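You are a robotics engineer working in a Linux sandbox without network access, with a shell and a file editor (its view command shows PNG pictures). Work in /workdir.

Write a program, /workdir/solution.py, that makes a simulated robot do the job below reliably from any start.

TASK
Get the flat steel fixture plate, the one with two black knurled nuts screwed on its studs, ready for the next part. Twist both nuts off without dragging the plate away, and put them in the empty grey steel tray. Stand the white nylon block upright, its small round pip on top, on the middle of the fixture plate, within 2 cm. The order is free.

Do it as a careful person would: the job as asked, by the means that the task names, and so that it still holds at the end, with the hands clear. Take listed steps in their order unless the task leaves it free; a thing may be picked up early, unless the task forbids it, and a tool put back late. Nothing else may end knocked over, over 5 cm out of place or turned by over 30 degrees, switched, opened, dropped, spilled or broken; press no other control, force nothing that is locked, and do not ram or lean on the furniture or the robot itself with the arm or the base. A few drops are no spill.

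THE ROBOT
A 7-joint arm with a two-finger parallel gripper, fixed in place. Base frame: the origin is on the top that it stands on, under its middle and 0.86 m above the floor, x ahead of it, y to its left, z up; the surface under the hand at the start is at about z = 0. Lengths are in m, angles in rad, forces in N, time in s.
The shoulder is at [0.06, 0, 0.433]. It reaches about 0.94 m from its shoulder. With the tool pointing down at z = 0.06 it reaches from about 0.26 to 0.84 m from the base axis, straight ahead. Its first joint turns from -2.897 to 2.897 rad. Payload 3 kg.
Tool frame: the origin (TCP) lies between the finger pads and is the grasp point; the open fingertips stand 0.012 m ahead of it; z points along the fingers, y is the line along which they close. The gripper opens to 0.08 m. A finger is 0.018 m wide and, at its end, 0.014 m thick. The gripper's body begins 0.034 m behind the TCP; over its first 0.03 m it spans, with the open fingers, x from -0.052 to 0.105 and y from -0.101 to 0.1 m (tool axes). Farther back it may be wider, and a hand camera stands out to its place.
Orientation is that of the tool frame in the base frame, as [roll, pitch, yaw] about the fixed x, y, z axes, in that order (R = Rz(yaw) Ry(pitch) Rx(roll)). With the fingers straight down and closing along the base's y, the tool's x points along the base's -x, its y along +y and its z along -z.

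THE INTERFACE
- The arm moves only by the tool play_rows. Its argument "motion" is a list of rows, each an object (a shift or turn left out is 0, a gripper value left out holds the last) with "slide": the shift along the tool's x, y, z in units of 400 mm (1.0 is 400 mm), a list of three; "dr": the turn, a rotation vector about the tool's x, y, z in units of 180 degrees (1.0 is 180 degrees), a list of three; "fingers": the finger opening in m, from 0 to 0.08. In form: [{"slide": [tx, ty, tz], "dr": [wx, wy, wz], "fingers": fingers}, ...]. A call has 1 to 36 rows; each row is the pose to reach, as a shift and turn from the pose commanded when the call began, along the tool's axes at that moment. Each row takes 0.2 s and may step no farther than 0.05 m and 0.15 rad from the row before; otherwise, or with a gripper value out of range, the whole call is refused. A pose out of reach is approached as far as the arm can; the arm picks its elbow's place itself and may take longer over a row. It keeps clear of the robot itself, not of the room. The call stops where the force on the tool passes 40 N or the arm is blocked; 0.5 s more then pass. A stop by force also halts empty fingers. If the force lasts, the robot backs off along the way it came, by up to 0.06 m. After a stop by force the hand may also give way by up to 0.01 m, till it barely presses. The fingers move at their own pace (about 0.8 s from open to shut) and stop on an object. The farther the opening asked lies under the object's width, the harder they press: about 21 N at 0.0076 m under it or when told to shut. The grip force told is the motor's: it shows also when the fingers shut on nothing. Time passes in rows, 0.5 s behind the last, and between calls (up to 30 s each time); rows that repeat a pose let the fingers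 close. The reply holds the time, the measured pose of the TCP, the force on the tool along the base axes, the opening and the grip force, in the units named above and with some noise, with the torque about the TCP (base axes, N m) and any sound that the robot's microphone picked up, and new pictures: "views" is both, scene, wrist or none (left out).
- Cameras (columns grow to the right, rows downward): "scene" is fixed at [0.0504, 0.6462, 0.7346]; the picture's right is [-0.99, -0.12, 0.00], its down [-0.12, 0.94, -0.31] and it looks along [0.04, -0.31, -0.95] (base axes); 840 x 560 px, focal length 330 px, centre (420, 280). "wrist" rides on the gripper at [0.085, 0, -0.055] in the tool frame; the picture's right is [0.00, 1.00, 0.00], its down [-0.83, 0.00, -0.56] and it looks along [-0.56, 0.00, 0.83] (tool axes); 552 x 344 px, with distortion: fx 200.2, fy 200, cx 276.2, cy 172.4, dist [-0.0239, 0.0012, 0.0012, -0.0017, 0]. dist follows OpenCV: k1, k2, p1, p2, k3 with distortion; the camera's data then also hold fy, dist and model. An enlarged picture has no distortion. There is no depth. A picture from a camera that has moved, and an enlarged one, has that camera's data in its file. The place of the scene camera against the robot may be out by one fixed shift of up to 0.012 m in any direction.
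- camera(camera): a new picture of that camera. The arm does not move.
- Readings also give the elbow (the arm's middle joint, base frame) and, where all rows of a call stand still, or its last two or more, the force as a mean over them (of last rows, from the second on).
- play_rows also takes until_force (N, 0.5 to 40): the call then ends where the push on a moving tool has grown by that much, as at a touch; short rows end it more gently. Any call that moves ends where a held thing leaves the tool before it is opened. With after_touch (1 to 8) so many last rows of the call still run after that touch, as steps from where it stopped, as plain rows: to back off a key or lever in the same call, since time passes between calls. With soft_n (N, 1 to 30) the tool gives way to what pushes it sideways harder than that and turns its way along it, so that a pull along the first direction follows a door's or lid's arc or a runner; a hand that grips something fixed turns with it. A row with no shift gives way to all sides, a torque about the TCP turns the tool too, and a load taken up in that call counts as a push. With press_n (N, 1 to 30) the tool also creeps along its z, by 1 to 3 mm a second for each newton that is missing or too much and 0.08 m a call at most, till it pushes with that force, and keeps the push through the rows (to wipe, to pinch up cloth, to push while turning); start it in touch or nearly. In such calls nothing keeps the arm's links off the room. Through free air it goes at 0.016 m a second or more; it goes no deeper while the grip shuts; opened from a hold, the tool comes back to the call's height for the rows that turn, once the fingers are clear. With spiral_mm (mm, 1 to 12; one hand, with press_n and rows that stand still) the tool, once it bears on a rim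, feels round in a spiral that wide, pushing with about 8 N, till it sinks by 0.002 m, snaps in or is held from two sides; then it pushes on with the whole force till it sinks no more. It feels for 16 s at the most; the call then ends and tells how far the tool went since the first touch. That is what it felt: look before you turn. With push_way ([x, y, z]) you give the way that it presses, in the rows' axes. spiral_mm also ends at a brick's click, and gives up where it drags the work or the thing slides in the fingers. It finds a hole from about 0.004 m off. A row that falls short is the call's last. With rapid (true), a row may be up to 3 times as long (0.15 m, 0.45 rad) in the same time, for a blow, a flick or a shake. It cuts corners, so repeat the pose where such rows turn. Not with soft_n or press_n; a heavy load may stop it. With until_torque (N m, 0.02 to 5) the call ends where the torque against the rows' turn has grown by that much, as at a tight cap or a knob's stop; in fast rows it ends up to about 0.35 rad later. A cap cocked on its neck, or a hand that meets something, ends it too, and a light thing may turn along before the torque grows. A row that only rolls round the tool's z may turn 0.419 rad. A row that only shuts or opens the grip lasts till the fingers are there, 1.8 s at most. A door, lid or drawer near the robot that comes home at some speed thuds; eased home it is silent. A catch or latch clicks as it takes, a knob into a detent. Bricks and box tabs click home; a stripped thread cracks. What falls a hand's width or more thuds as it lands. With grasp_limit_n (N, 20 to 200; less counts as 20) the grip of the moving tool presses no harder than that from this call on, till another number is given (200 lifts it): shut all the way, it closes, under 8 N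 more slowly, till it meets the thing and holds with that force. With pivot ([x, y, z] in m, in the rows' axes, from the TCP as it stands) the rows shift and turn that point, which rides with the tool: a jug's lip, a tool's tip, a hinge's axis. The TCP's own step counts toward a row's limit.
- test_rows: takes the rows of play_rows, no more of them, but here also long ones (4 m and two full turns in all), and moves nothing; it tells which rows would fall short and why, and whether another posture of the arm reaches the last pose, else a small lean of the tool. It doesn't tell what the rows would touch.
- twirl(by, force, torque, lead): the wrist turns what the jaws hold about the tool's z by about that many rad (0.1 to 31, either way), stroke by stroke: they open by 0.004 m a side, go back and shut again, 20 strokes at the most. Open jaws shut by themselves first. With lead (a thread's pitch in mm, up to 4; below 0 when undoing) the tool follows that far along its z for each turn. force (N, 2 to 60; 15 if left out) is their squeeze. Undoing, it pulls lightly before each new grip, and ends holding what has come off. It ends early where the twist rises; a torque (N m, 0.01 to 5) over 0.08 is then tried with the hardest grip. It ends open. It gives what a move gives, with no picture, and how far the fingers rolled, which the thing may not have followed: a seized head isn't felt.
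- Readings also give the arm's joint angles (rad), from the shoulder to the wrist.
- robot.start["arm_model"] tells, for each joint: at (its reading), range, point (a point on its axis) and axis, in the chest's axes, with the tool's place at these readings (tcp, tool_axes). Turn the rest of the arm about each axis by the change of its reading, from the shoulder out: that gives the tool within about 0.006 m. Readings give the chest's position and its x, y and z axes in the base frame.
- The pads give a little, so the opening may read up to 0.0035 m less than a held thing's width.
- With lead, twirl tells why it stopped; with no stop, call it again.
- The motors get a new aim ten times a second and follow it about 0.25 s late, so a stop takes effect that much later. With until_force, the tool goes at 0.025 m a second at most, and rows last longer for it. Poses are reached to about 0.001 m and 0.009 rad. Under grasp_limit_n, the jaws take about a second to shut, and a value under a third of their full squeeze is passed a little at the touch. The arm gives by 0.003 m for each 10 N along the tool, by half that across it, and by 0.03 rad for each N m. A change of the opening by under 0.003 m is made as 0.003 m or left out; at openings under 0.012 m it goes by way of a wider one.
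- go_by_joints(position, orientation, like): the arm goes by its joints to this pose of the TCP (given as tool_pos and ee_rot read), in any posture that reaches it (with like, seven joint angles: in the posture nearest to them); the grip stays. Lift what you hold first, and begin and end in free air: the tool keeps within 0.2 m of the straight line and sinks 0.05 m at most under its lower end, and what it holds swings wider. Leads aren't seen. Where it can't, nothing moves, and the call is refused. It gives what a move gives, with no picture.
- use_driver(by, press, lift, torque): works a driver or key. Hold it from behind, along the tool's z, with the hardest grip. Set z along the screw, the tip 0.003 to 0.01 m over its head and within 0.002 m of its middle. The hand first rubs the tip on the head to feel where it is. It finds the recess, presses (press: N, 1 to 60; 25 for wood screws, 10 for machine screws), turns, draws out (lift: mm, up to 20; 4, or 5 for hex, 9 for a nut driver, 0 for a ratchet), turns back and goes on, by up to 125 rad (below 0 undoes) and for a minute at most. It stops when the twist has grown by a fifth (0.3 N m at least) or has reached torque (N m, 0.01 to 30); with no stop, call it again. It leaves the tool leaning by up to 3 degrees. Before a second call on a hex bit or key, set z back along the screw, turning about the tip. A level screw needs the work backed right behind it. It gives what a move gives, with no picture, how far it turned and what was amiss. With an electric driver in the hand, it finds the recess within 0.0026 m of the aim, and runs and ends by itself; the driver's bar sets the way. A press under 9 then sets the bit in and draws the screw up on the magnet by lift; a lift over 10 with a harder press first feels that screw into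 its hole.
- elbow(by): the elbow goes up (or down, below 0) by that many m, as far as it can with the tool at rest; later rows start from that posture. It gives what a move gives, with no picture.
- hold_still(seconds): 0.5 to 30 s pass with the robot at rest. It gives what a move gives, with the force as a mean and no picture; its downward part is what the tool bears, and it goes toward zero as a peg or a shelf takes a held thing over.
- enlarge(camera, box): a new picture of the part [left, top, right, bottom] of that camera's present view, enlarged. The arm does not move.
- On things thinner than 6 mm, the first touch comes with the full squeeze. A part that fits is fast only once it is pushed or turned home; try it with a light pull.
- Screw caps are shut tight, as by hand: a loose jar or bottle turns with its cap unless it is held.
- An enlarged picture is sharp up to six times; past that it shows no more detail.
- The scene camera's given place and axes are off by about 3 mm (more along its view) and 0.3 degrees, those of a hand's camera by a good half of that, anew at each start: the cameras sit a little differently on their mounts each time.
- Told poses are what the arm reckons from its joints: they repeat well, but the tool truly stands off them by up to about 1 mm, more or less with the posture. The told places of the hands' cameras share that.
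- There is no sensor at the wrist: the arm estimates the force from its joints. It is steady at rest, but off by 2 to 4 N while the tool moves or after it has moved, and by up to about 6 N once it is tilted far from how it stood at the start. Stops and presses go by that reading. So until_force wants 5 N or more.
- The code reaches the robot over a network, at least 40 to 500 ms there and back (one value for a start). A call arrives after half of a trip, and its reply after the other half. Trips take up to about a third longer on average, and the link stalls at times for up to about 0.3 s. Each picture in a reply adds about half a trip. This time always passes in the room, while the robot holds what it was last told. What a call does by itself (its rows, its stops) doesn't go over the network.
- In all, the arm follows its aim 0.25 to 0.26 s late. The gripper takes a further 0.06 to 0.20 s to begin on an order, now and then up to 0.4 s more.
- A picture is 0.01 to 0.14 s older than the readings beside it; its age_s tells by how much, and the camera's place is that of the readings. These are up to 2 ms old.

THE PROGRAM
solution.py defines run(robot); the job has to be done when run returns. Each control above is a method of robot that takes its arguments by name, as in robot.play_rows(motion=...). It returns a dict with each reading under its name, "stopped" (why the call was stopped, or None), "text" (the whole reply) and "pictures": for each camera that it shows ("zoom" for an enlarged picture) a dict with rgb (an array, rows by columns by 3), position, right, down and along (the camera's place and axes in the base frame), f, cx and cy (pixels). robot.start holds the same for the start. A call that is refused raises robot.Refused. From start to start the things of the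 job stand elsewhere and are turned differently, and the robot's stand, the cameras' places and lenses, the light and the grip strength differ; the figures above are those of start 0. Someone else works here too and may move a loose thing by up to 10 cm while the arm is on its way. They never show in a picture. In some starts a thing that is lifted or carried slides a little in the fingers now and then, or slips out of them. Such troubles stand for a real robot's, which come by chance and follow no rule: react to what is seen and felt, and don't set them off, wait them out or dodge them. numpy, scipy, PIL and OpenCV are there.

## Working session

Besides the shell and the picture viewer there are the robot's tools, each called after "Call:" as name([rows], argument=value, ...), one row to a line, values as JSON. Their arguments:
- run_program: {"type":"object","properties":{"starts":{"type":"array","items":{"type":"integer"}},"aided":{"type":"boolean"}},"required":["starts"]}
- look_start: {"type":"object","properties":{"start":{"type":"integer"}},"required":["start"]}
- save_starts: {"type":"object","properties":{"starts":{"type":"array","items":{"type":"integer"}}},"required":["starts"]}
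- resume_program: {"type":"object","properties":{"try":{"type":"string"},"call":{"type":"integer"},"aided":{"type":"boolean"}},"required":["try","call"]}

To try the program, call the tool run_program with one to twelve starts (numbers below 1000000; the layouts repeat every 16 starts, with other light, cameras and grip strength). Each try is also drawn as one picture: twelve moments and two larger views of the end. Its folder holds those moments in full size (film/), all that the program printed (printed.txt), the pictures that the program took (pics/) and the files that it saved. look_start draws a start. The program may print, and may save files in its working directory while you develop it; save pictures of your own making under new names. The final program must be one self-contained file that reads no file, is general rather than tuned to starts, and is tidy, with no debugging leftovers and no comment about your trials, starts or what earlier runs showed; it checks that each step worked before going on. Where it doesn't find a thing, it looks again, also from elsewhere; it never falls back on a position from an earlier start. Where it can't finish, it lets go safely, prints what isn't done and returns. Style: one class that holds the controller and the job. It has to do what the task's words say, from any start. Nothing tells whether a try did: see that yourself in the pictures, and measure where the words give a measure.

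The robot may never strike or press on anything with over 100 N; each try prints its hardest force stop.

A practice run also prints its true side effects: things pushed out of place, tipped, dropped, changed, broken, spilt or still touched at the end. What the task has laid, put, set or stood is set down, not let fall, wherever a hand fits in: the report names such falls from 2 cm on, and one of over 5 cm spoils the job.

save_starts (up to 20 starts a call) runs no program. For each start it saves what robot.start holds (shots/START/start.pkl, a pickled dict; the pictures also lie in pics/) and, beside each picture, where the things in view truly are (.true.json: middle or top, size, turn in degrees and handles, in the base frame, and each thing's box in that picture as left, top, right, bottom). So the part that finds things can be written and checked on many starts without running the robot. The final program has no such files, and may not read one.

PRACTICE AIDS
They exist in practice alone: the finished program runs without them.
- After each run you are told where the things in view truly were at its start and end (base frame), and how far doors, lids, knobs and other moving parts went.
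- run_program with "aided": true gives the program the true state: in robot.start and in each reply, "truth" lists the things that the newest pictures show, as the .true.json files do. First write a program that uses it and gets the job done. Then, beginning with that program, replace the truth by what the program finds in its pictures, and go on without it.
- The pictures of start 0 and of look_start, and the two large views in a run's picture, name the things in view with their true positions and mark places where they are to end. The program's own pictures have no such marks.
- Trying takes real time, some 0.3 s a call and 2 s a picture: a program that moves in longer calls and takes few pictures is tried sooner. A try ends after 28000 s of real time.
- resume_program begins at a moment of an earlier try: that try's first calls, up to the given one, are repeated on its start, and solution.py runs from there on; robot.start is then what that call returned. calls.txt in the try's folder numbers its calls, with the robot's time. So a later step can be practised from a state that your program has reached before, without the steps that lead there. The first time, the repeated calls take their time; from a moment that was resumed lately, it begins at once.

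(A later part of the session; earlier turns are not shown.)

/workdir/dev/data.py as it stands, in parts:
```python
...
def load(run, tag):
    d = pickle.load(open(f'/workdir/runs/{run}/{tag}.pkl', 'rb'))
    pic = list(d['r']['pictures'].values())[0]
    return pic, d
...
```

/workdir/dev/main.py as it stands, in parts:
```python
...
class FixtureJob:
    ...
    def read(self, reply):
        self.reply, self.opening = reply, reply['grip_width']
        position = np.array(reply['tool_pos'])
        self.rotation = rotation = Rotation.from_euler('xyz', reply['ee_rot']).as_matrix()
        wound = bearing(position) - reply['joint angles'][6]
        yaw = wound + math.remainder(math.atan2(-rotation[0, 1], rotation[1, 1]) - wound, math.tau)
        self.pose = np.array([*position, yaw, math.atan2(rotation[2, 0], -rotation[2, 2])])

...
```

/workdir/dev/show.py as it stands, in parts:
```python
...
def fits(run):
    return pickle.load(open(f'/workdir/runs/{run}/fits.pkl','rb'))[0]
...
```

Call:
run_program(starts=[208,210,212,213,215,216,217,219,220,223])

```text
start 208: the program ran to its end; ended at 664 s after 134 calls; force stops 0; side effects: none; picture: runs/013_start208/film.png
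truly, at the start (base frame, m): fixture plate middle [0.403, 0.403, 0.023], turned 45.0 degrees; arbor tray top [0.58, 0.58, 0.004], turned 45.0 degrees; nylon blank middle [0.387, 0.699, 0.022], turned 45.0 degrees; knurled nut middle [0.375, 0.375, 0.038], turned 45.0 degrees; knurled nut middle [0.431, 0.431, 0.038], turned 45.0 degrees; collet nut middle [0.318, 0.714, 0.083], turned 45.0 degrees; arbor tray middle [0.58, 0.58, 0.02], turned 45.0 degrees; collet middle [0.318, 0.714, 0.072], turned 65.0 degrees; nylon pip middle [0.387, 0.699, 0.044], slid to -0.0 (shut 0.0, open 0.005); collet chuck middle [0.318, 0.714, 0.042], turned 45.0 degrees
truly, at the end (base frame, m): fixture plate middle [0.403, 0.403, 0.023], turned 45.0 degrees; arbor tray top [0.58, 0.58, 0.004], turned 45.0 degrees; nylon blank middle [0.403, 0.404, 0.042], turned 135.0 degrees; nylon pip middle [0.403, 0.404, 0.064], slid to 0.0 (shut 0.0, open 0.005); knurled nut middle [0.528, 0.529, 0.014], turned 134.0 degrees; knurled nut middle [0.565, 0.555, 0.014], turned 133.0 degrees; collet nut middle [0.318, 0.714, 0.083], turned 45.0 degrees; collet middle [0.318, 0.714, 0.072], turned 65.0 degrees; arbor tray middle [0.58, 0.58, 0.02], turned 45.0 degrees; collet chuck middle [0.318, 0.714, 0.042], turned 45.0 degrees; aluminium blank middle [0.541, 0.746, 0.022], turned 45.0 degrees; parallel bar middle [0.216, 0.781, 0.004], turned 135.0 degrees; parallel bar middle [0.244, 0.81, 0.004], turned 137.0 degrees
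truly, parts that move: nylon pip slides from 0 (shut) to 5 (open) mm: -0 at the start, -0 to -0 on the way, 0 at the end; front bush slides from 0 (shut) to 16 (open) mm: 0 at the start, 0 to 0 on the way, 0 at the end; aluminium pip slides from 0 (shut) to 5 (open) mm: -0 at the start, -0 to -0 on the way, -0 at the end; rear bush slides from 0 (shut) to 16 (open) mm: 0 at the start, 0 to 0 on the way, 0 at the end; brass pip slides from 0 (shut) to 5 (open) mm: 0 at the start, 0 to 0 on the way, 0 at the end; gauge needle turns from 0 (shut) to 360 (open) degrees: -0.1 at the start, -0.1 to -0.1 on the way, -0.1 at the end; gauge plunger slides from 0 (shut) to 10 (open) mm: -0 at the start, -0 to -0 on the way, -0 at the end; dial gauge slides from -20 (shut) to 50 (open) mm: -0 at the start, -0 to -0 on the way, -0 at the end
Done: both nuts lie in the tray and the block stands on the middle of the plate.

start 210: the program ran to its end; ended at 656 s after 133 calls; force stops 0; side effects: none; picture: runs/013_start210/film.png
truly, at the start (base frame, m): fixture plate middle [0.403, 0.403, 0.023], turned 45.0 degrees; arbor tray top [0.58, 0.58, 0.004], turned 45.0 degrees; nylon blank middle [0.363, 0.496, 0.022], turned 45.0 degrees; press lever middle [-0.031, 0.458, 0.326], turned to 0.0 degrees (shut 0.0, open 150.0); front bush middle [0.156, 0.41, 0.027], slid to 0.0 (shut 0.0, open 0.016); rear bush middle [0.092, 0.474, 0.027], slid to 0.0 (shut 0.0, open 0.016); steel link middle [0.167, 0.421, 0.011], turned 45.0 degrees; steel link middle [0.103, 0.485, 0.011], turned 45.0 degrees; collet middle [0.12, 0.636, 0.024], turned 45.0 degrees; knurled nut middle [0.375, 0.375, 0.038], turned 45.0 degrees; collet middle [0.093, 0.68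, 0.024], turned 85.0 degrees; collet tray middle [0.134, 0.686, 0.01], turned 45.0 degrees; knurled nut middle [0.431, 0.431, 0.038], turned 45.0 degrees; collet nut middle [0.318, 0.714, 0.083], turned 45.0 degrees; collet middle [0.146, 0.733, 0.024], turned 105.0 degrees; collet middle [0.318, 0.714, 0.072], turned 65.0 degrees
truly, at the end (base frame, m): fixture plate middle [0.403, 0.403, 0.023], turned 45.0 degrees; arbor tray top [0.58, 0.58, 0.004], turned 45.0 degrees; nylon blank middle [0.404, 0.404, 0.042], turned 135.0 degrees; nylon pip middle [0.404, 0.404, 0.064], slid to 0.0 (shut 0.0, open 0.005); front bush middle [0.156, 0.41, 0.027], slid to 0.0 (shut 0.0, open 0.016); steel link middle [0.167, 0.421, 0.011], turned 45.0 degrees; knurled nut middle [0.53, 0.529, 0.014], turned 133.0 degrees; knurled nut middle [0.566, 0.555, 0.014], turned 113.0 degrees; collet nut middle [0.318, 0.714, 0.083], turned 45.0 degrees; rear bush middle [0.092, 0.474, 0.027], slid to 0.0 (shut 0.0, open 0.016); steel link middle [0.103, 0.485, 0.011], turned 45.0 degrees; arbor tray middle [0.58, 0.58, 0.02], turned 45.0 degrees; collet chuck middle [0.318, 0.714, 0.042], turned 45.0 degrees; collet middle [0.12, 0.636, 0.024], turned 45.0 degrees; middle bench drawer middle [0.438, 0.481, -0.15], slid to 0.0 (shut 0.0, open 0.36); collet tray middle [0.134, 0.686, 0.01], turned 45.0 degrees
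truly, parts that move: press lever turns from 0 (shut) to 150 (open) degrees: 0 at the start, 0 to 0 on the way, 0 at the end; front bush slides from 0 (shut) to 16 (open) mm: 0 at the start, 0 to 0 on the way, 0 at the end; rear bush slides from 0 (shut) to 16 (open) mm: 0 at the start, 0 to 0 on the way, 0 at the end; nylon pip slides from 0 (shut) to 5 (open) mm: -0 at the start, -0 to -0 on the way, 0 at the end; middle bench drawer slides from 0 (shut) to 360 (open) mm: 0 at the start, 0 to 0 on the way, 0 at the end; aluminium pip slides from 0 (shut) to 5 (open) mm: -0 at the start, -0 to -0 on the way, -0 at the end; brass pip slides from 0 (shut) to 5 (open) mm: 0 at the start, 0 to 0 on the way, 0 at the end; right bench drawer slides from 0 (shut) to 360 (open) mm: 0 at the start, 0 to 0 on the way, 0 at the end
Done: both nuts lie in the tray and the block stands on the middle of the plate.

start 212: the program ran to its end; ended at 676 s after 135 calls; force stops 0; side effects: none; picture: runs/013_start212/film.png
truly, at the start (base frame, m): fixture plate middle [0.474, 0.474, 0.023], turned 45.0 degrees; arbor tray top [0.651, 0.651, 0.004], turned 45.0 degrees; nylon blank middle [0.281, 0.678, 0.022], turned 45.0 degrees; press ram middle [0.057, 0.438, 0.243], slid to 0.0 (shut 0.0, open 0.06); press lever middle [0.04, 0.529, 0.326], turned to 0.0 degrees (shut 0.0, open 150.0); front bush middle [0.226, 0.481, 0.027], slid to 0.0 (shut 0.0, open 0.016); rear bush middle [0.163, 0.544, 0.027], slid to 0.0 (shut 0.0, open 0.016); steel link middle [0.238, 0.492, 0.011], turned 45.0 degrees; steel link middle [0.174, 0.556, 0.011], turned 45.0 degrees; nylon pip middle [0.281, 0.678, 0.044], slid to -0.0 (shut 0.0, open 0.005); collet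 middle [0.191, 0.707, 0.024], turned 45.0 degrees; knurled nut middle [0.445, 0.445, 0.038], turned 45.0 degrees; collet middle [0.164, 0.751, 0.024], turned 85.0 degrees; collet tray middle [0.205, 0.757, 0.01], turned 45.0 degrees; end mill middle [0.049, 0.785, 0.055], turned 45.0 degrees; knurled nut middle [0.502, 0.502, 0.038], turned 45.0 degrees
truly, at the end (base frame, m): fixture plate middle [0.473, 0.474, 0.023], turned 45.0 degrees; arbor tray top [0.651, 0.651, 0.004], turned 45.0 degrees; nylon blank middle [0.473, 0.474, 0.042], turned 45.0 degrees; nylon pip middle [0.473, 0.474, 0.064], slid to 0.0 (shut 0.0, open 0.005); front bush middle [0.226, 0.481, 0.027], slid to 0.0 (shut 0.0, open 0.016); steel link middle [0.238, 0.492, 0.011], turned 45.0 degrees; knurled nut middle [0.607, 0.603, 0.014], turned -33.0 degrees; collet nut middle [0.389, 0.785, 0.083], turned 45.0 degrees; knurled nut middle [0.646, 0.627, 0.014], turned 130.0 degrees; rear bush middle [0.163, 0.544, 0.027], slid to 0.0 (shut 0.0, open 0.016); steel link middle [0.174, 0.556, 0.011], turned 45.0 degrees; arbor tray middle [0.651, 0.651, 0.02], turned 45.0 degrees; collet chuck middle [0.389, 0.785, 0.042], turned 45.0 degrees; collet middle [0.191, 0.707, 0.024], turned 45.0 degrees; middle bench drawer middle [0.509, 0.552, -0.15], slid to 0.0 (shut 0.0, open 0.36); press ram middle [0.057, 0.438, 0.243], slid to 0.0 (shut 0.0, open 0.06)
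truly, parts that move: press ram slides from 0 (shut) to 60 (open) mm: 0 at the start, 0 to 0 on the way, 0 at the end; press lever turns from 0 (shut) to 150 (open) degrees: 0 at the start, 0 to 0 on the way, 0 at the end; front bush slides from 0 (shut) to 16 (open) mm: 0 at the start, 0 to 0 on the way, 0 at the end; rear bush slides from 0 (shut) to 16 (open) mm: 0 at the start, 0 to 0 on the way, 0 at the end; nylon pip slides from 0 (shut) to 5 (open) mm: -0 at the start, -0 to -0 on the way, 0 at the end; middle bench drawer slides from 0 (shut) to 360 (open) mm: 0 at the start, 0 to 0 on the way, 0 at the end; aluminium pip slides from 0 (shut) to 5 (open) mm: -0 at the start, -0 to -0 on the way, -0 at the end; brass pip slides from 0 (shut) to 5 (open) mm: 0 at the start, 0 to 0 on the way, 0 at the end
Looking again, as the hand fell short of its aim (None).
Done: both nuts lie in the tray and the block stands on the middle of the plate.

start 213: the program ran to its end; ended at 808 s after 224 calls; force stops 0; side effects: none; picture: runs/013_start213/film.png
truly, at the start (base frame, m): fixture plate middle [0.438, 0.438, 0.023], turned 45.0 degrees; arbor tray top [0.615, 0.615, 0.004], turned 45.0 degrees; nylon blank middle [0.441, 0.722, 0.022], turned 45.0 degrees; press ram middle [0.021, 0.403, 0.243], slid to 0.0 (shut 0.0, open 0.06); press lever middle [0.005, 0.493, 0.326], turned to 0.0 degrees (shut 0.0, open 150.0); front bush middle [0.191, 0.445, 0.027], slid to 0.0 (shut 0.0, open 0.016); steel link middle [0.202, 0.457, 0.011], turned 45.0 degrees; rear bush middle [0.127, 0.509, 0.027], slid to 0.0 (shut 0.0, open 0.016); steel link middle [0.139, 0.52, 0.011], turned 45.0 degrees; knurled nut middle [0.41, 0.41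, 0.038], turned 45.0 degrees; collet middle [0.156, 0.672, 0.024], turned 45.0 degrees; knurled nut middle [0.467, 0.467, 0.038], turned 45.0 degrees; collet middle [0.129, 0.716, 0.024], turned 85.0 degrees; collet tray middle [0.17, 0.721, 0.01], turned 45.0 degrees; collet nut middle [0.354, 0.749, 0.083], turned 45.0 degrees; collet middle [0.354, 0.749, 0.072], turned 65.0 degrees
truly, at the end (base frame, m): fixture plate middle [0.437, 0.438, 0.023], turned 45.0 degrees; arbor tray top [0.615, 0.615, 0.004], turned 45.0 degrees; nylon blank middle [0.441, 0.722, 0.022], turned 45.0 degrees; collet nut middle [0.354, 0.749, 0.083], turned 45.0 degrees; collet middle [0.354, 0.749, 0.072], turned 65.0 degrees; nylon pip middle [0.441, 0.722, 0.044], slid to -0.0 (shut 0.0, open 0.005); collet chuck middle [0.354, 0.749, 0.042], turned 45.0 degrees; knurled nut middle [0.565, 0.565, 0.014], turned 134.0 degrees; collet middle [0.156, 0.672, 0.024], turned 45.0 degrees; knurled nut middle [0.602, 0.591, 0.014], turned 136.0 degrees; collet middle [0.182, 0.769, 0.024], turned 105.0 degrees; collet tray middle [0.17, 0.721, 0.01], turned 45.0 degrees; steel link middle [0.139, 0.52, 0.011], turned 45.0 degrees; arbor tray middle [0.615, 0.615, 0.02], turned 45.0 degrees; aluminium pip middle [0.576, 0.781, 0.044], slid to -0.0 (shut 0.0, open 0.005); collet middle [0.129, 0.716, 0.024], turned 85.0 degrees
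truly, parts that move: press ram slides from 0 (shut) to 60 (open) mm: 0 at the start, 0 to 0 on the way, 0 at the end; press lever turns from 0 (shut) to 150 (open) degrees: 0 at the start, 0 to 0 on the way, 0 at the end; front bush slides from 0 (shut) to 16 (open) mm: 0 at the start, 0 to 0 on the way, 0 at the end; rear bush slides from 0 (shut) to 16 (open) mm: 0 at the start, 0 to 0 on the way, 0 at the end; nylon pip slides from 0 (shut) to 5 (open) mm: -0 at the start, -0 to -0 on the way, -0 at the end; aluminium pip slides from 0 (shut) to 5 (open) mm: -0 at the start, -0 to -0 on the way, -0 at the end; brass pip slides from 0 (shut) to 5 (open) mm: 0 at the start, 0 to 0 on the way, 0 at the end
Looking again, as there is no room to take the nylon block.
Looking again, as there is no room to take the nylon block.
Looking again, as there is no room to take the nylon block.
Looking again, as there is no room to take the nylon block.
Looking again, as there is no room to take the nylon block.
Not done: the block is not on the plate.

start 215: the program ran to its end; ended at 1226 s after 365 calls; force stops 0; side effects: none; picture: runs/013_start215/film.png
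truly, at the start (base frame, m): fixture plate middle [0.438, 0.438, 0.023], turned 45.0 degrees; arbor tray top [0.615, 0.615, 0.004], turned 45.0 degrees; nylon blank middle [0.49, 0.718, 0.022], turned 45.0 degrees; press ram middle [0.021, 0.403, 0.243], slid to 0.0 (shut 0.0, open 0.06); press lever middle [0.005, 0.493, 0.326], turned to 0.0 degrees (shut 0.0, open 150.0); front bush middle [0.191, 0.445, 0.027], slid to 0.0 (shut 0.0, open 0.016); rear bush middle [0.127, 0.509, 0.027], slid to 0.0 (shut 0.0, open 0.016); steel link middle [0.202, 0.457, 0.011], turned 45.0 degrees; steel link middle [0.139, 0.52, 0.011], turned 45.0 degrees; knurled nut middle [0.41, 0.41, 0.038], turned 45.0 degrees; collet middle [0.156, 0.672, 0.024], turned 45.0 degrees; knurled nut middle [0.467, 0.467, 0.038], turned 45.0 degrees; collet middle [0.129, 0.716, 0.024], turned 85.0 degrees; steel flat middle [-0.057, 0.17, 0.006], turned 45.0 degrees; collet tray middle [0.17, 0.721, 0.01], turned 45.0 degrees; end mill middle [0.014, 0.75, 0.055], turned 45.0 degrees
truly, at the end (base frame, m): fixture plate middle [0.437, 0.438, 0.023], turned 45.0 degrees; arbor tray top [0.615, 0.615, 0.004], turned 45.0 degrees; nylon blank middle [0.49, 0.718, 0.022], turned 45.0 degrees; knurled nut middle [0.598, 0.533, 0.014], turned 1.0 degrees; knurled nut middle [0.566, 0.565, 0.014], turned 132.0 degrees; arbor tray middle [0.615, 0.615, 0.02], turned 45.0 degrees; nylon pip middle [0.49, 0.718, 0.044], slid to -0.0 (shut 0.0, open 0.005); collet nut middle [0.354, 0.749, 0.083], turned 45.0 degrees; collet middle [0.354, 0.749, 0.072], turned 65.0 degrees; collet chuck middle [0.354, 0.749, 0.042], turned 45.0 degrees; steel link middle [0.202, 0.457, 0.011], turned 45.0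 degrees; front bush middle [0.191, 0.445, 0.027], slid to 0.0 (shut 0.0, open 0.016)
truly, parts that move: press ram slides from 0 (shut) to 60 (open) mm: 0 at the start, 0 to 0 on the way, 0 at the end; press lever turns from 0 (shut) to 150 (open) degrees: 0 at the start, 0 to 0 on the way, 0 at the end; front bush slides from 0 (shut) to 16 (open) mm: 0 at the start, 0 to 0 on the way, 0 at the end; rear bush slides from 0 (shut) to 16 (open) mm: 0 at the start, 0 to 0 on the way, 0 at the end; nylon pip slides from 0 (shut) to 5 (open) mm: -0 at the start, -0 to -0 on the way, -0 at the end; aluminium pip slides from 0 (shut) to 5 (open) mm: -0 at the start, -0 to -0 on the way, -0 at the end; brass pip slides from 0 (shut) to 5 (open) mm: 0 at the start, 0 to 0 on the way, 0 at the end; middle bench drawer slides from 0 (shut) to 360 (open) mm: 0 at the start, 0 to 0 on the way, 0 at the end
Looking again, as the nut could not be set down in the tray.
Looking again, as a nut that was lost was not found.
Looking again, as a nut that was lost was not found.
Looking again, as there is no room to take the nut.
Looking again, as a nut that was lost was not found.
Looking again, as a nut that was lost was not found.
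Not done: the nuts are not off and in the tray; the block is not on the plate.

start 216: the program ran to its end; ended at 899 s after 161 calls; force stops 0; side effects: none; picture: runs/013_start216/film.png
truly, at the start (base frame, m): fixture plate middle [0.438, 0.438, 0.023], turned 45.0 degrees; arbor tray top [0.615, 0.615, 0.004], turned 45.0 degrees; nylon blank middle [0.248, 0.667, 0.022], turned 45.0 degrees; press lever middle [0.005, 0.493, 0.326], turned to 0.0 degrees (shut 0.0, open 150.0); press ram middle [0.021, 0.403, 0.243], slid to 0.0 (shut 0.0, open 0.06); rear bush middle [0.127, 0.509, 0.027], slid to 0.0 (shut 0.0, open 0.016); steel link middle [0.139, 0.52, 0.011], turned 45.0 degrees; end mill middle [0.014, 0.75, 0.055], turned 45.0 degrees; collet middle [0.156, 0.672, 0.024], turned 45.0 degrees; collet middle [0.129, 0.716, 0.024], turned 85.0 degrees; measuring jug middle [-0.11, 0.725, 0.073], turned -45.0 degrees; end mill middle [0.046, 0.781, 0.057], turned 45.0 degrees; front bush middle [0.191, 0.445, 0.027], slid to 0.0 (shut 0.0, open 0.016); nylon pip middle [0.248, 0.667, 0.044], slid to -0.0 (shut 0.0, open 0.005); steel link middle [0.202, 0.457, 0.011], turned 45.0 degrees; end mill middle [0.078, 0.813, 0.059], turned 45.0 degrees
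truly, at the end (base frame, m): fixture plate middle [0.487, 0.429, 0.023], turned 122.0 degrees; nylon blank middle [0.488, 0.43, 0.042], turned 32.0 degrees; nylon pip middle [0.488, 0.43, 0.064], slid to 0.0 (shut 0.0, open 0.005); knurled nut middle [0.569, 0.571, 0.014], turned -58.0 degrees; knurled nut middle [0.603, 0.609, 0.014], turned -135.0 degrees; arbor tray middle [0.621, 0.624, 0.02], turned 45.0 degrees; collet chuck middle [0.354, 0.75, 0.042], turned 45.0 degrees; steel link middle [0.202, 0.457, 0.011], turned 45.0 degrees; front bush middle [0.191, 0.445, 0.027], slid to 0.0 (shut 0.0, open 0.016); steel link middle [0.139, 0.52, 0.011], turned 45.0 degrees; rear bush middle [0.127, 0.509, 0.027], slid to 0.0 (shut 0.0, open 0.016)
truly, parts that move: press lever turns from 0 (shut) to 150 (open) degrees: 0 at the start, 0 to 0 on the way, 0 at the end; press ram slides from 0 (shut) to 60 (open) mm: 0 at the start, 0 to 0 on the way, 0 at the end; rear bush slides from 0 (shut) to 16 (open) mm: 0 at the start, 0 to 0 on the way, 0 at the end; front bush slides from 0 (shut) to 16 (open) mm: 0 at the start, 0 to 0 on the way, 0 at the end; nylon pip slides from 0 (shut) to 5 (open) mm: -0 at the start, -0 to -0 on the way, 0 at the end; aluminium pip slides from 0 (shut) to 5 (open) mm: -0 at the start, -0 to -0 on the way, -0 at the end; brass pip slides from 0 (shut) to 5 (open) mm: 0 at the start, 0 to 0 on the way, 0 at the end
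Looking again, as the nut still holds on its stud.
Done: both nuts lie in the tray and the block stands on the middle of the plate.

start 217: the program ran to its end; ended at 611 s after 133 calls; force stops 0; side effects: none; picture: runs/013_start217/film.png
truly, at the start (base frame, m): fixture plate middle [0.403, 0.403, 0.023], turned 45.0 degrees; arbor tray top [0.58, 0.58, 0.004], turned 45.0 degrees; nylon blank middle [0.531, 0.404, 0.022], turned 45.0 degrees; nylon pip middle [0.531, 0.404, 0.044], slid to -0.0 (shut 0.0, open 0.005); knurled nut middle [0.375, 0.375, 0.038], turned 45.0 degrees; knurled nut middle [0.431, 0.431, 0.038], turned 45.0 degrees; arbor tray middle [0.58, 0.58, 0.02], turned 45.0 degrees; front bush middle [0.156, 0.41, 0.027], slid to 0.0 (shut 0.0, open 0.016); steel link middle [0.167, 0.421, 0.011], turned 45.0 degrees
truly, at the end (base frame, m): fixture plate middle [0.403, 0.403, 0.023], turned 45.0 degrees; arbor tray top [0.58, 0.58, 0.004], turned 45.0 degrees; nylon blank middle [0.404, 0.404, 0.042], turned 45.0 degrees; nylon pip middle [0.404, 0.404, 0.064], slid to 0.0 (shut 0.0, open 0.005); front bush middle [0.156, 0.41, 0.027], slid to 0.0 (shut 0.0, open 0.016); knurled nut middle [0.527, 0.529, 0.014], turned 135.0 degrees; steel link middle [0.167, 0.421, 0.011], turned 45.0 degrees; knurled nut middle [0.566, 0.555, 0.014], turned 137.0 degrees; collet nut middle [0.318, 0.714, 0.083], turned 45.0 degrees; collet middle [0.318, 0.714, 0.072], turned 65.0 degrees; arbor tray middle [0.58, 0.58, 0.02], turned 45.0 degrees; collet chuck middle [0.318, 0.714, 0.042], turned 45.0 degrees; press ram middle [-0.014, 0.368, 0.243], slid to 0.0 (shut 0.0, open 0.06); aluminium pip middle [0.541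, 0.746, 0.044], slid to -0.0 (shut 0.0, open 0.005); aluminium blank middle [0.541, 0.746, 0.022], turned 45.0 degrees
truly, parts that move: nylon pip slides from 0 (shut) to 5 (open) mm: -0 at the start, -0 to -0 on the way, 0 at the end; front bush slides from 0 (shut) to 16 (open) mm: 0 at the start, 0 to 0 on the way, 0 at the end; aluminium pip slides from 0 (shut) to 5 (open) mm: -0 at the start, -0 to -0 on the way, -0 at the end; press ram slides from 0 (shut) to 60 (open) mm: 0 at the start, 0 to 0 on the way, 0 at the end; rear bush slides from 0 (shut) to 16 (open) mm: 0 at the start, 0 to 0 on the way, 0 at the end; brass pip slides from 0 (shut) to 5 (open) mm: 0 at the start, 0 to 0 on the way, 0 at the end; middle bench drawer slides from 0 (shut) to 360 (open) mm: 0 at the start, 0 to 0 on the way, 0 at the end; press lever turns from 0 (shut) to 150 (open) degrees: 0 at the start, 0 to 0 on the way, 0 at the end
Done: both nuts lie in the tray and the block stands on the middle of the plate.

start 219: the program ran to its end; ended at 984 s after 267 calls; force stops 0; side effects: blank tipped; picture: runs/013_start219/film.png
truly, at the start (base frame, m): fixture plate middle [0.438, 0.438, 0.023], turned 45.0 degrees; arbor tray top [0.615, 0.615, 0.004], turned 45.0 degrees; nylon blank middle [0.203, 0.59, 0.022], turned 45.0 degrees; press lever middle [0.005, 0.493, 0.326], turned to 0.0 degrees (shut 0.0, open 150.0); press ram middle [0.021, 0.403, 0.243], slid to 0.0 (shut 0.0, open 0.06); rear bush middle [0.127, 0.509, 0.027], slid to 0.0 (shut 0.0, open 0.016); front bush middle [0.191, 0.445, 0.027], slid to 0.0 (shut 0.0, open 0.016); steel link middle [0.139, 0.52, 0.011], turned 45.0 degrees; nylon pip middle [0.203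, 0.59, 0.044], slid to -0.0 (shut 0.0, open 0.005); steel link middle [0.202, 0.457, 0.011], turned 45.0 degrees; collet middle [0.156, 0.672, 0.024], turned 45.0 degrees; collet middle [0.129, 0.716, 0.024], turned 85.0 degrees; end mill middle [0.014, 0.75, 0.055], turned 45.0 degrees; collet tray middle [0.17, 0.721, 0.01], turned 45.0 degrees; end mill middle [0.046, 0.781, 0.057], turned 45.0 degrees; measuring jug middle [-0.11, 0.725, 0.073], turned -45.0 degrees
truly, at the end (base frame, m): fixture plate middle [0.438, 0.438, 0.023], turned 45.0 degrees; arbor tray top [0.615, 0.615, 0.004], turned 45.0 degrees; nylon blank middle [0.438, 0.438, 0.035], turned 135.0 degrees; knurled nut middle [0.564, 0.566, 0.014], turned 135.0 degrees; knurled nut middle [0.587, 0.606, 0.014], turned 134.0 degrees; front bush middle [0.191, 0.445, 0.027], slid to 0.0 (shut 0.0, open 0.016); steel link middle [0.202, 0.457, 0.011], turned 45.0 degrees; arbor tray middle [0.615, 0.615, 0.02], turned 45.0 degrees; collet nut middle [0.354, 0.75, 0.083], turned 45.0 degrees; collet middle [0.354, 0.75, 0.072], turned 65.0 degrees; collet chuck middle [0.354, 0.75, 0.042], turned 45.0 degrees; rear bush middle [0.127, 0.509, 0.027], slid to 0.0 (shut 0.0, open 0.016); steel link middle [0.139, 0.52, 0.011], turned 45.0 degrees; collet middle [0.156, 0.672, 0.024], turned 45.0 degrees; aluminium blank middle [0.576, 0.781, 0.022], turned 45.0 degrees; collet tray middle [0.17, 0.721, 0.01], turned 45.0 degrees
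truly, parts that move: press lever turns from 0 (shut) to 150 (open) degrees: 0 at the start, 0 to 0 on the way, 0 at the end; press ram slides from 0 (shut) to 60 (open) mm: 0 at the start, 0 to 0 on the way, 0 at the end; rear bush slides from 0 (shut) to 16 (open) mm: 0 at the start, 0 to 0 on the way, 0 at the end; front bush slides from 0 (shut) to 16 (open) mm: 0 at the start, 0 to 0 on the way, 0 at the end; nylon pip slides from 0 (shut) to 5 (open) mm: -0 at the start, -0 to -0 on the way, 0 at the end; aluminium pip slides from 0 (shut) to 5 (open) mm: -0 at the start, -0 to -0 on the way, -0 at the end; brass pip slides from 0 (shut) to 5 (open) mm: 0 at the start, 0 to 0 on the way, 0 at the end
Looking again, as the nylon block slipped out of the fingers.
Looking again, as the nylon block slipped out of the fingers.
Looking again, as the nylon block is no longer where it was.
Looking again, as the nylon block is no longer where it was.
Not done: the block is not on the plate.

start 220: the program ran to its end; ended at 655 s after 136 calls; force stops 0; side effects: none; picture: runs/013_start220/film.png
truly, at the start (base frame, m): fixture plate middle [0.474, 0.474, 0.023], turned 45.0 degrees; arbor tray top [0.651, 0.65, 0.004], turned 45.0 degrees; nylon blank middle [0.427, 0.6, 0.022], turned 45.0 degrees; press lever middle [0.04, 0.529, 0.326], turned to 0.0 degrees (shut 0.0, open 150.0); press ram middle [0.057, 0.438, 0.243], slid to 0.0 (shut 0.0, open 0.06); rear bush middle [0.163, 0.544, 0.027], slid to 0.0 (shut 0.0, open 0.016); steel link middle [0.174, 0.556, 0.011], turned 45.0 degrees; front bush middle [0.226, 0.481, 0.027], slid to 0.0 (shut 0.0, open 0.016); steel link middle [0.238, 0.492, 0.011], turned 45.0 degrees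; collet middle [0.191, 0.707, 0.024], turned 45.0 degrees; end mill middle [0.05, 0.785, 0.055], turned 45.0 degrees; collet middle [0.164, 0.751, 0.024], turned 85.0 degrees; measuring jug middle [-0.074, 0.76, 0.073], turned -45.0 degrees; end mill middle [0.081, 0.817, 0.057], turned 45.0 degrees; collet tray middle [0.205, 0.757, 0.01], turned 45.0 degrees; end mill middle [0.113, 0.848, 0.059], turned 45.0 degrees
truly, at the end (base frame, m): fixture plate middle [0.473, 0.473, 0.023], turned 45.0 degrees; arbor tray top [0.651, 0.651, 0.004], turned 45.0 degrees; nylon blank middle [0.473, 0.472, 0.042], turned 45.0 degrees; nylon pip middle [0.473, 0.472, 0.064], slid to 0.0 (shut 0.0, open 0.005); front bush middle [0.226, 0.481, 0.027], slid to 0.0 (shut 0.0, open 0.016); steel link middle [0.238, 0.492, 0.011], turned 45.0 degrees; knurled nut middle [0.605, 0.604, 0.014], turned 131.0 degrees; knurled nut middle [0.64, 0.631, 0.014], turned 145.0 degrees; rear bush middle [0.163, 0.544, 0.027], slid to 0.0 (shut 0.0, open 0.016); steel link middle [0.174, 0.556, 0.011], turned 45.0 degrees; arbor tray middle [0.651, 0.651, 0.02], turned 45.0 degrees; collet middle [0.191, 0.707, 0.024], turned 45.0 degrees; middle bench drawer middle [0.509, 0.552, -0.15], slid to 0.0 (shut 0.0, open 0.36); press ram middle [0.057, 0.438, 0.243], slid to 0.0 (shut 0.0, open 0.06); collet tray middle [0.205, 0.757, 0.01], turned 45.0 degrees; collet middle [0.164, 0.751, 0.024], turned 85.0 degrees
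truly, parts that move: press lever turns from 0 (shut) to 150 (open) degrees: 0 at the start, 0 to 0 on the way, 0 at the end; press ram slides from 0 (shut) to 60 (open) mm: 0 at the start, 0 to 0 on the way, 0 at the end; rear bush slides from 0 (shut) to 16 (open) mm: 0 at the start, 0 to 0 on the way, 0 at the end; front bush slides from 0 (shut) to 16 (open) mm: 0 at the start, 0 to 0 on the way, 0 at the end; nylon pip slides from 0 (shut) to 5 (open) mm: -0 at the start, -0 to -0 on the way, 0 at the end; middle bench drawer slides from 0 (shut) to 360 (open) mm: 0 at the start, 0 to 0 on the way, 0 at the end; aluminium pip slides from 0 (shut) to 5 (open) mm: -0 at the start, -0 to -0 on the way, -0 at the end; right bench drawer slides from 0 (shut) to 360 (open) mm: 0 at the start, 0 to 0 on the way, 0 at the end
Looking again, as the hand fell short of its aim (None).
Looking again, as the hand fell short of its aim (None).
Done: both nuts lie in the tray and the block stands on the middle of the plate.

start 223: the program ran to its end; ended at 509 s after 78 calls; force stops 0; side effects: none; picture: runs/013_start223/film.png
truly, at the start (base frame, m): fixture plate middle [0.42, 0.0, 0.023], turned 0.0 degrees; arbor tray top [0.67, 0.0, 0.004], turned 0.0 degrees; nylon blank middle [0.696, 0.234, 0.022], turned 0.0 degrees; collet nut middle [0.58, 0.28, 0.083], turned 0.0 degrees; collet middle [0.58, 0.28, 0.072], turned 20.0 degrees; collet chuck middle [0.58, 0.28, 0.042], turned 0.0 degrees; knurled nut middle [0.46, 0.0, 0.038], turned 0.0 degrees; collet middle [0.385, 0.365, 0.024], turned 0.0 degrees; collet middle [0.472, 0.415, 0.024], turned 60.0 degrees; knurled nut middle [0.38, 0.0, 0.038], turned 0.0 degrees; collet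 tray middle [0.43, 0.39, 0.01], turned 0.0 degrees; parallel bar middle [0.555, 0.4, 0.004], turned 90.0 degrees; collet middle [0.397, 0.415, 0.024], turned 40.0 degrees; front bush middle [0.25, 0.18, 0.027], slid to 0.0 (shut 0.0, open 0.016); parallel bar middle [0.595, 0.4, 0.004], turned 92.0 degrees; steel link middle [0.266, 0.18, 0.011], turned 0.0 degrees
truly, at the end (base frame, m): fixture plate middle [0.419, 0.0, 0.023], turned 0.0 degrees; arbor tray top [0.67, 0.0, 0.004], turned 0.0 degrees; knurled nut middle [0.556, 0.003, 0.01], turned 120.0 degrees; knurled nut middle [0.597, 0.0, 0.014], turned 89.0 degrees; arbor tray middle [0.67, 0.0, 0.02], turned 0.0 degrees; collet nut middle [0.58, 0.28, 0.083], turned 0.0 degrees; collet chuck middle [0.58, 0.28, 0.042], turned 0.0 degrees; middle bench drawer middle [0.5, 0.03, -0.15], slid to 0.0 (shut 0.0, open 0.36); steel link middle [0.266, 0.18, 0.011], turned 0.0 degrees; front bush middle [0.25, 0.18, 0.027], slid to 0.0 (shut 0.0, open 0.016); brass blank middle [0.85, 0.14, 0.022], turned 0.0 degrees; steel link middle [0.266, 0.27, 0.011], turned 0.0 degrees; rear bush middle [0.25, 0.27, 0.027], slid to 0.0 (shut 0.0, open 0.016); collet middle [0.385, 0.365, 0.024], turned 0.0 degrees; parallel bar middle [0.555, 0.4, 0.004], turned 90.0 degrees; parallel bar middle [0.595, 0.4, 0.004], turned 92.0 degrees
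truly, parts that move: front bush slides from 0 (shut) to 16 (open) mm: 0 at the start, 0 to 0 on the way, 0 at the end; press lever turns from 0 (shut) to 150 (open) degrees: 0 at the start, 0 to 0 on the way, 0 at the end; rear bush slides from 0 (shut) to 16 (open) mm: 0 at the start, 0 to 0 on the way, 0 at the end; press ram slides from 0 (shut) to 60 (open) mm: 0 at the start, 0 to 0 on the way, 0 at the end; middle bench drawer slides from 0 (shut) to 360 (open) mm: 0 at the start, 0 to 0 on the way, 0 at the end; aluminium pip slides from 0 (shut) to 5 (open) mm: -0 at the start, -0 to -0 on the way, -0 at the end; brass pip slides from 0 (shut) to 5 (open) mm: 0 at the start, 0 to 0 on the way, 0 at the end; nylon pip slides from 0 (shut) to 5 (open) mm: -0 at the start, -0 to -0 on the way, -0 at the end
Looking again, as the hand fell short of its aim (None).
Looking again, as the hand fell short of its aim (None).
Looking again, as the hand fell short of its aim (None).
Looking again, as the hand fell short of its aim (None).
Looking again, as the hand fell short of its aim (None).
Looking again, as the hand fell short of its aim (None).
Not done: the nuts are not off and in the tray; the block is not on the plate.
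```

```bash
cd /workdir
L() { grep -v "^ *v[0-9]\|< spot\|survey" runs/013_start$1/log.txt | sed 's/ seen.*sp[0-9.]*//; s/the force on the tool changed.*/TOUCH/' | cut -c1-150; }; L 216 | sed -n 10,62p
```

```text
  < look_again [TRAY[0.6149, 0.6155, 0.0, 0.7904] s0.45/0.32; rec]
 < nuts_in_tray []
  < look_again [PLATE[0.4383, 0.4384, 0.0, 0.7893] s0.56/0.45; rec]
 < nuts_on_studs [NUT[0.4102, 0.41, 0.028, 0.0]; NUT[0.4665, 0.4668, 0.028, 0.0]]
 > unscrew [NUT[0.4665, 0.4668, 0.028, 0.0]] t 59.1
  < still_there PLATE[0.439, 0.4384, 0.0, 0.7893] s0.44/0.23
    STOP 133.1 [0.4665, 0.4667, 0.0474, 4.7976, -0.002] w 0.0437 F [-0.1, -0.6, 0.0] None None -15.01
    STOP 208.1 [0.4662, 0.467, 0.0524, 4.8036, 0.009] w 0.0425 F [0.8, -0.3, -0.9] None None -15.708
    STOP 279.9 [0.4656, 0.4672, 0.0549, 2.0766, -0.009] w 0.0433 F [0.3, 0.3, 0.3] None None -10.891
    STOP 349.9 [0.4659, 0.4674, 0.0555, -0.2986, 0.007] w 0.0429 F [-0.6, 0.1, 0.1] it turns too hard, or the strokes slip, at about 0.49 N m None -4.
  > take [NUT[0.4659, 0.4674, 0.0415, 0.0]] t 349.9
    STOP 352.4 [0.4659, 0.4674, 0.0556, -0.2986, 0.007] w 0.027 F [-0.6, 0.1, 0.5] stopped in row 2: TOUCH
 ! unscrew RuntimeError('the nut still holds on its stud')
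! next_step RuntimeError('the nut still holds on its stud')
> get_clear [] t 352.4
> next_step [] t 358.7
  < look_again [TRAY[0.6143, 0.6153, 0.0, 0.7904] s0.45/0.30; rec]
 < nuts_in_tray []
  < look_again [PLATE[0.4377, 0.439, 0.0, 0.8164] s0.54/0.43; rec]
 < nuts_on_studs [NUT[0.4103, 0.4099, 0.028, 0.0]; NUT[0.465, 0.4682, 0.028, 0.0]]
 > unscrew [NUT[0.465, 0.4682, 0.028, 0.0]] t 365.2
  < still_there PLATE[0.4375, 0.4393, 0.0, 0.8164] s0.42/0.17
    STOP 447.6 [0.4664, 0.4672, 0.0497, 4.7726, 0.012] w 0.0429 F [0.3, -0.4, -0.5] None None -15.027
    STOP 473.2 [0.4665, 0.4652, 0.0565, 4.7756, 0.014] w 0.0274 F [-0.2, 0.1, -0.5] it has come off its thread and is still held None -3.159
  > take [NUT[0.4665, 0.4652, 0.0425, 0.0]] t 473.2
 > store_nut [] t 476.8
  < place_in_tray [0.5636, 0.5641, 0.0182, 3.932, 0.0]
  > carry [[0.5636, 0.5641, 0.0182, 3.932, 0.0]; fn] t 476.8
  < still_there None
   < look_again [TRAY[0.6205, 0.6237, 0.0, 0.7904] s0.46/0.30; rec]
  < nuts_in_tray []
  < place_in_tray [0.5698, 0.5725, 0.0182, 3.932, 0.0]
  > carry [[0.5698, 0.5725, 0.0182, 3.932, 0.0]; fn] t 489.1
  < still_there TRAY[0.6205, 0.6234, 0.0, 0.7904] s0.61/0.52
  > set_down [[0.5698, 0.5725, 0.0182, 3.932, 0.0]] t 496.7
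     STOP 506.1 [0.5707, 0.5724, 0.0161, 3.9326, 0.003] w 0.0274 F [0.1, -0.8, 0.9] stopped in row 19: TOUCH
  < set_down True
< next_step True
> next_step [] t 508.7
  < look_again [TRAY[0.6198, 0.6245, 0.0, 0.7904] s0.46/0.31; rec]
 < nuts_in_tray [NUT[0.5698, 0.5725, 0.004, 0.0]]
   > find [[rec]; [0.4377, 0.439, 0.0, 0.8164]] t 536.7
   < find PLATE[0.4872, 0.4289, 0.0, 2.1313] s0.62/0.52
  < look_again [PLATE[0.4879, 0.4296, 0.0, 2.1313] s0.51/0.38; rec]
 < nuts_on_studs [NUT[0.5091, 0.3957, 0.028, 0.0]]
 > unscrew [NUT[0.5091, 0.3957, 0.028, 0.0]] t 544.6
  < still_there PLATE[0.489, 0.4293, 0.0, 2.1313] s0.41/0.24
    STOP 618.3 [0.509, 0.3961, 0.0466, 4.7686, -0.012] w 0.0437 F [0.6, 0.2, -0.9] None None -15.01
    STOP 693.0 [0.5083, 0.3953, 0.0516, 4.7736, -0.006] w 0.0433 F [0.8, -0.2, 0.5] None None -15.708
    STOP 738.7 [0.5079, 0.3954, 0.0591, 4.5936, 0.004] w 0.0274 F [0.4, -0.1, -1.7] it has come off its thread and is still held None -9.25
  > take [NUT[0.5079, 0.3954, 0.0451, 0.0]] t 738.7
 > store_nut [] t 742.3
  < place_in_tray [0.6001, 0.6046, 0.0213, 3.932, 0.3]
```

```bash
cd /workdir && grep -n "twirl" runs/013_start216/calls.txt | cut -c1-260; python - <<'E'
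import pickle
for t in pickle.load(open('/workdir/runs/013_start216/fits.pkl','rb'))[1]:
    if 'too hard' in t[5]: print(t[5])
E
for s in 208 210 212 213 215 217 219 220 223; do echo -n "$s: "; grep "STOP" runs/013_start$s/log.txt | grep -v "stopped in row" | awk '{printf "z%s %s%s | ", $5, $NF, ($0~/come off/?" OFF":"")}' ; echo; done
```

```text
25:25 133.1 s twirl
26:26 208.1 s twirl
27:27 279.9 s twirl
28:28 349.9 s twirl
42:42 447.6 s twirl
43:43 473.2 s twirl
82:82 618.3 s twirl
83:83 693.0 s twirl
84:84 738.7 s twirl
clock: 349.9
tool_pos: [0.4659, 0.4674, 0.0555]
ee_rot: [3.142, -0.007, 2.843]
wrist_force: [-0.6, 0.1, 0.1]
mean force: [-0.55, -0.17, 0.16]
torque: [0.01, 0.04, 0.02]
grip_width: 0.0429
finger_force: 0.1
joint angles: [0.934, 0.866, -0.072, 1.838, 0.143, 0.447, 1.056]
elbow: [0.24, 0.2332, 0.575]
chest position: [-0.0, -0.0002, 0.4329]
chest axes: [[1.0, 0.0, 0.0], [0.0, 1.0, 0.0], [0.0, 0.0, 1.0]]
fingers rolled: -4.573
strokes: 8
stopped: it turns too hard, or the strokes slip, at about 0.49 N m
208: z0.0459, -15.01 | z0.0506, -15.708 | z0.0583, -9.425 OFF | z0.046, -15.184 | z0.0502, -15.708 | z0.0568, -9.425 OFF | 
210: z0.0455, -15.01 | z0.0499, -15.708 | z0.0569, -9.425 OFF | z0.0458, -15.184 | z0.0499, -15.708 | z0.0575, -9.425 OFF | 
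212: z0.0463, -14.835 | z0.0508, -15.708 | z0.0531, -10.891 | z0.0581, -2.793 OFF | z0.0465, -15.01 | z0.0503, -15.708 | z0.0574, -9.425 OFF | 
213: z0.046, -15.01 | z0.05, -15.708 | z0.0577, -9.425 OFF | z0.047, -15.184 | z0.0511, -15.708 | z0.0585, -9.425 OFF | 
215: z0.047, -15.01 | z0.0521, -15.708 | z0.0592, -9.425 OFF | z0.0467, -15.184 | z0.0505, -12.566 | z0.0547, -15.708 | z0.0603, -4.189 OFF | 
217: z0.0447, -15.01 | z0.0486, -15.708 | z0.0554, -9.425 OFF | z0.0463, -15.184 | z0.0495, -12.566 | z0.0575, -12.566 OFF | 
219: z0.048, -15.01 | z0.0547, -15.708 | z0.0636, -9.425 OFF | z0.0478, -15.184 | z0.0529, -15.708 | z0.0611, -9.425 OFF | 
220: z0.0458, -14.835 | z0.0503, -15.708 | z0.0578, -9.425 OFF | z0.045, -15.01 | z0.0483, -12.566 | z0.056, -12.566 OFF | 
223: z0.0463, -15.359 | z0.0498, -12.566 | z0.0577, -12.566 OFF | z0.0475, -15.533 | z0.0526, -15.708 | z0.0609, -9.425 OFF | 
```

```bash
cd /workdir && cat > dev/L.sh <<'E'
#!/bin/bash
grep -v "^ *v[0-9]\|< spot\|survey\|next_step True" /workdir/runs/$1/log.txt | sed 's/ seen[0-9.]* w[-0-9.]* sp[0-9.]*//g; s/the force on the tool changed.*/TOUCH/' | cut -c1-${2:-140}
E
chmod +x dev/L.sh; python - <<'E'
import pickle,re,numpy as np
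for s in (212,220,223):
    tr=pickle.load(open(f'/workdir/runs/013_start{s}/fits.pkl','rb'))[1]
    L=open(f'/workdir/runs/013_start{s}/log.txt').read().split('\n')
    for i,l in enumerate(L):
        if l.startswith('> get_clear'):
            t=float(l.split()[-1]); k=[j for j,x in enumerate(tr) if x[0]==t][0]
            print(s,t,L[i-2].strip()[:22],'|',np.round(tr[k-1][1],3),'->',np.round(tr[k][1],3),tr[k][4])
            if s==223 and t>490: break
E
dev/L.sh 013_start215 | sed -n '/t 5[0-9][0-9]/,$p' | head -24; echo; dev/L.sh 013_start219 170 | sed -n '/find BLOCK/,$p' | grep -v "look_again\|nuts_\|next_step\|> find\|> scan" | head -36
```

```text
212 537.4 > next_step [] t 531.5 | [0.602 0.588 0.212 2.328 0.279] -> [0.599 0.584 0.214 2.206 0.262] [0.81, 1.361, 0.311, 0.431, -0.562, 1.45, -1.223]
220 518.0 > next_step [] t 512.2 | [0.599 0.591 0.212 2.323 0.288] -> [0.599 0.59  0.212 2.323 0.288] [0.822, 1.339, 0.269, 0.482, -0.557, 1.401, -1.316]
220 520.2 > next_step [] t 519.1 | [0.599 0.59  0.212 2.323 0.288] -> [0.596 0.586 0.215 2.211 0.267] [0.84, 1.326, 0.192, 0.483, -0.449, 1.424, -1.232]
223 489.8 ! store_nut RuntimeErr | [ 3.790e-01 -1.000e-03  8.000e-02  4.559e+00  1.600e-02] -> [0.55  0.    0.082 3.62  0.011] [0.126, 0.899, -0.195, 1.686, -2.857, -0.574, -0.714]
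223 497.4 > next_step [] t 496.6 | [0.548 0.    0.1   3.62  0.024] -> [0.546 0.    0.111 3.619 0.032] [0.131, 0.81, -0.204, 1.758, -2.854, -0.571, -0.728]
  > take [NUT[0.4095, 0.4088, 0.0463, 0.0]] t 557.8
 > store_nut [] t 561.4
  < place_in_tray [0.601, 0.5891, 0.0203, 3.932, 0.2]
  > carry [[0.601, 0.5891, 0.0203, 3.932, 0.2]; fn] t 561.4
  < still_there None
   < look_again [TRAY[0.6153, 0.6146, 0.0, 0.7904] s0.45/0.31; rec]
  < nuts_in_tray [NUT[0.5644, 0.5637, 0.004, 0.0]]
  < place_in_tray [0.6013, 0.5891, 0.0203, 3.932, 0.2]
  > carry [[0.6013, 0.5891, 0.0203, 3.932, 0.2]; fn] t 585.2
  < still_there None
   < look_again [TRAY[0.6149, 0.6146, 0.0, 0.7904] s0.45/0.30; rec]
  < nuts_in_tray [NUT[0.5644, 0.5637, 0.004, 0.0]]
  < place_in_tray [0.6009, 0.5891, 0.0203, 3.932, 0.2]
  > carry [[0.6009, 0.5891, 0.0203, 3.932, 0.2]; fn] t 611.5
  < still_there None
   < look_again [TRAY[0.6149, 0.6146, 0.0, 0.7904] s0.46/0.31; rec]
  < nuts_in_tray [NUT[0.5644, 0.5637, 0.004, 0.0]]
  < place_in_tray [0.6009, 0.5891, 0.0203, 3.932, 0.2]
  > carry [[0.6009, 0.5891, 0.0203, 3.932, 0.2]; fn] t 638.8
  < still_there None
   < look_again [TRAY[0.6153, 0.6146, 0.0, 0.7904] s0.46/0.31; rec]
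  < nuts_in_tray [NUT[0.5644, 0.5637, 0.004, 0.0]]
 ! store_nut RuntimeError('the nut could not be set down in the tray')
! next_step RuntimeError('the nut could not be set down in the tray')

 < find BLOCK[0.2004, 0.5928, 0.0, 0.7846] s0.71/0.49
 > pick_up [BLOCK[0.202, 0.5908, 0.0, 0.7846] s0.81/0.69] t 571.8
  < scan [BLOCK[0.2017, 0.5913, 0.0, 0.7846] s0.71/0.58; fn]
  < still_there BLOCK[0.2025, 0.591, 0.0, 0.7846] s0.78/0.66
  > take [BLOCK[0.2025, 0.591, 0.0, 0.7846] s0.78/0.66] t 609.5
 < pick_up fn
 > stand_block [fn] t 611.0
  > carry [[0.4379, 0.4381, 0.0442, 0.7888, 0.002]; fn] t 611.0
     STOP 614.2 [0.2766, 0.5433, 0.0898, 0.7836, -0.001] w 0.0 F [-1.2, 0.2, -0.2] stopped in row 4: the held thing left the tool; the commanded pose is now the measured 
  ! carry RuntimeError('the nylon block slipped out of the fingers')
 ! stand_block RuntimeError('the nylon block slipped out of the fingers')
> get_clear [] t 614.2
 < find BLOCK[0.2689, 0.6089, 0.0, 0.9443] s0.66/0.49
 > pick_up [BLOCK[0.2696, 0.6074, 0.0, 0.9443] s0.78/0.67] t 665.4
  < scan [BLOCK[0.2694, 0.6074, 0.0, 0.9443] s0.70/0.58; fn]
  < still_there BLOCK[0.2694, 0.6074, 0.0, 0.9443] s0.70/0.57
  > take [BLOCK[0.2694, 0.6074, 0.0, 0.9443] s0.70/0.57] t 704.1
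 < pick_up fn
 > stand_block [fn] t 706.2
  > carry [[0.4373, 0.4378, 0.0439, 3.9304, -0.004]; fn] t 706.2
     STOP 708.0 [0.2692, 0.6067, 0.089, 2.5116, -0.002] w 0.0263 F [0.0, 0.4, 0.4] stopped in row 3: the held thing left the tool; the commanded pose is now the measured 
  ! carry RuntimeError('the nylon block slipped out of the fingers')
 ! stand_block RuntimeError('the nylon block slipped out of the fingers')
> get_clear [] t 708.0
 < find BLOCK_ON_SIDE[0.2583, 0.5897, 0.0, 0.1441] s0.70/0.55
 > pick_up [BLOCK_ON_SIDE[0.2598, 0.5883, 0.0, 0.1441] s0.80/0.69] t 762.4
  < scan [BLOCK_ON_SIDE[0.2591, 0.5883, 0.0, 0.1441] s0.75/0.65; fn]
  < still_there BLOCK_ON_SIDE[0.2598, 0.5879, 0.0, 0.1441] s0.83/0.78
  > take [BLOCK_ON_SIDE[0.2598, 0.5879, 0.0, 0.1441] s0.83/0.78] t 800.7
 < pick_up fn
 > stand_block [fn] t 802.8
  > carry [[0.4375, 0.4382, 0.0353, 0.7888, 0.002]; fn] t 802.8
  < still_there PLATE[0.4368, 0.4388, 0.0, 0.7888] s0.62/0.50
  > set_down [[0.4375, 0.4382, 0.0353, 0.7888, 0.002]] t 807.0
     STOP 814.4 [0.4375, 0.4387, 0.0351, 0.7866, 0.002] w 0.0499 F [0.6, 0.5, 1.0] stopped in row 28: TOUCH
  < set_down True
```

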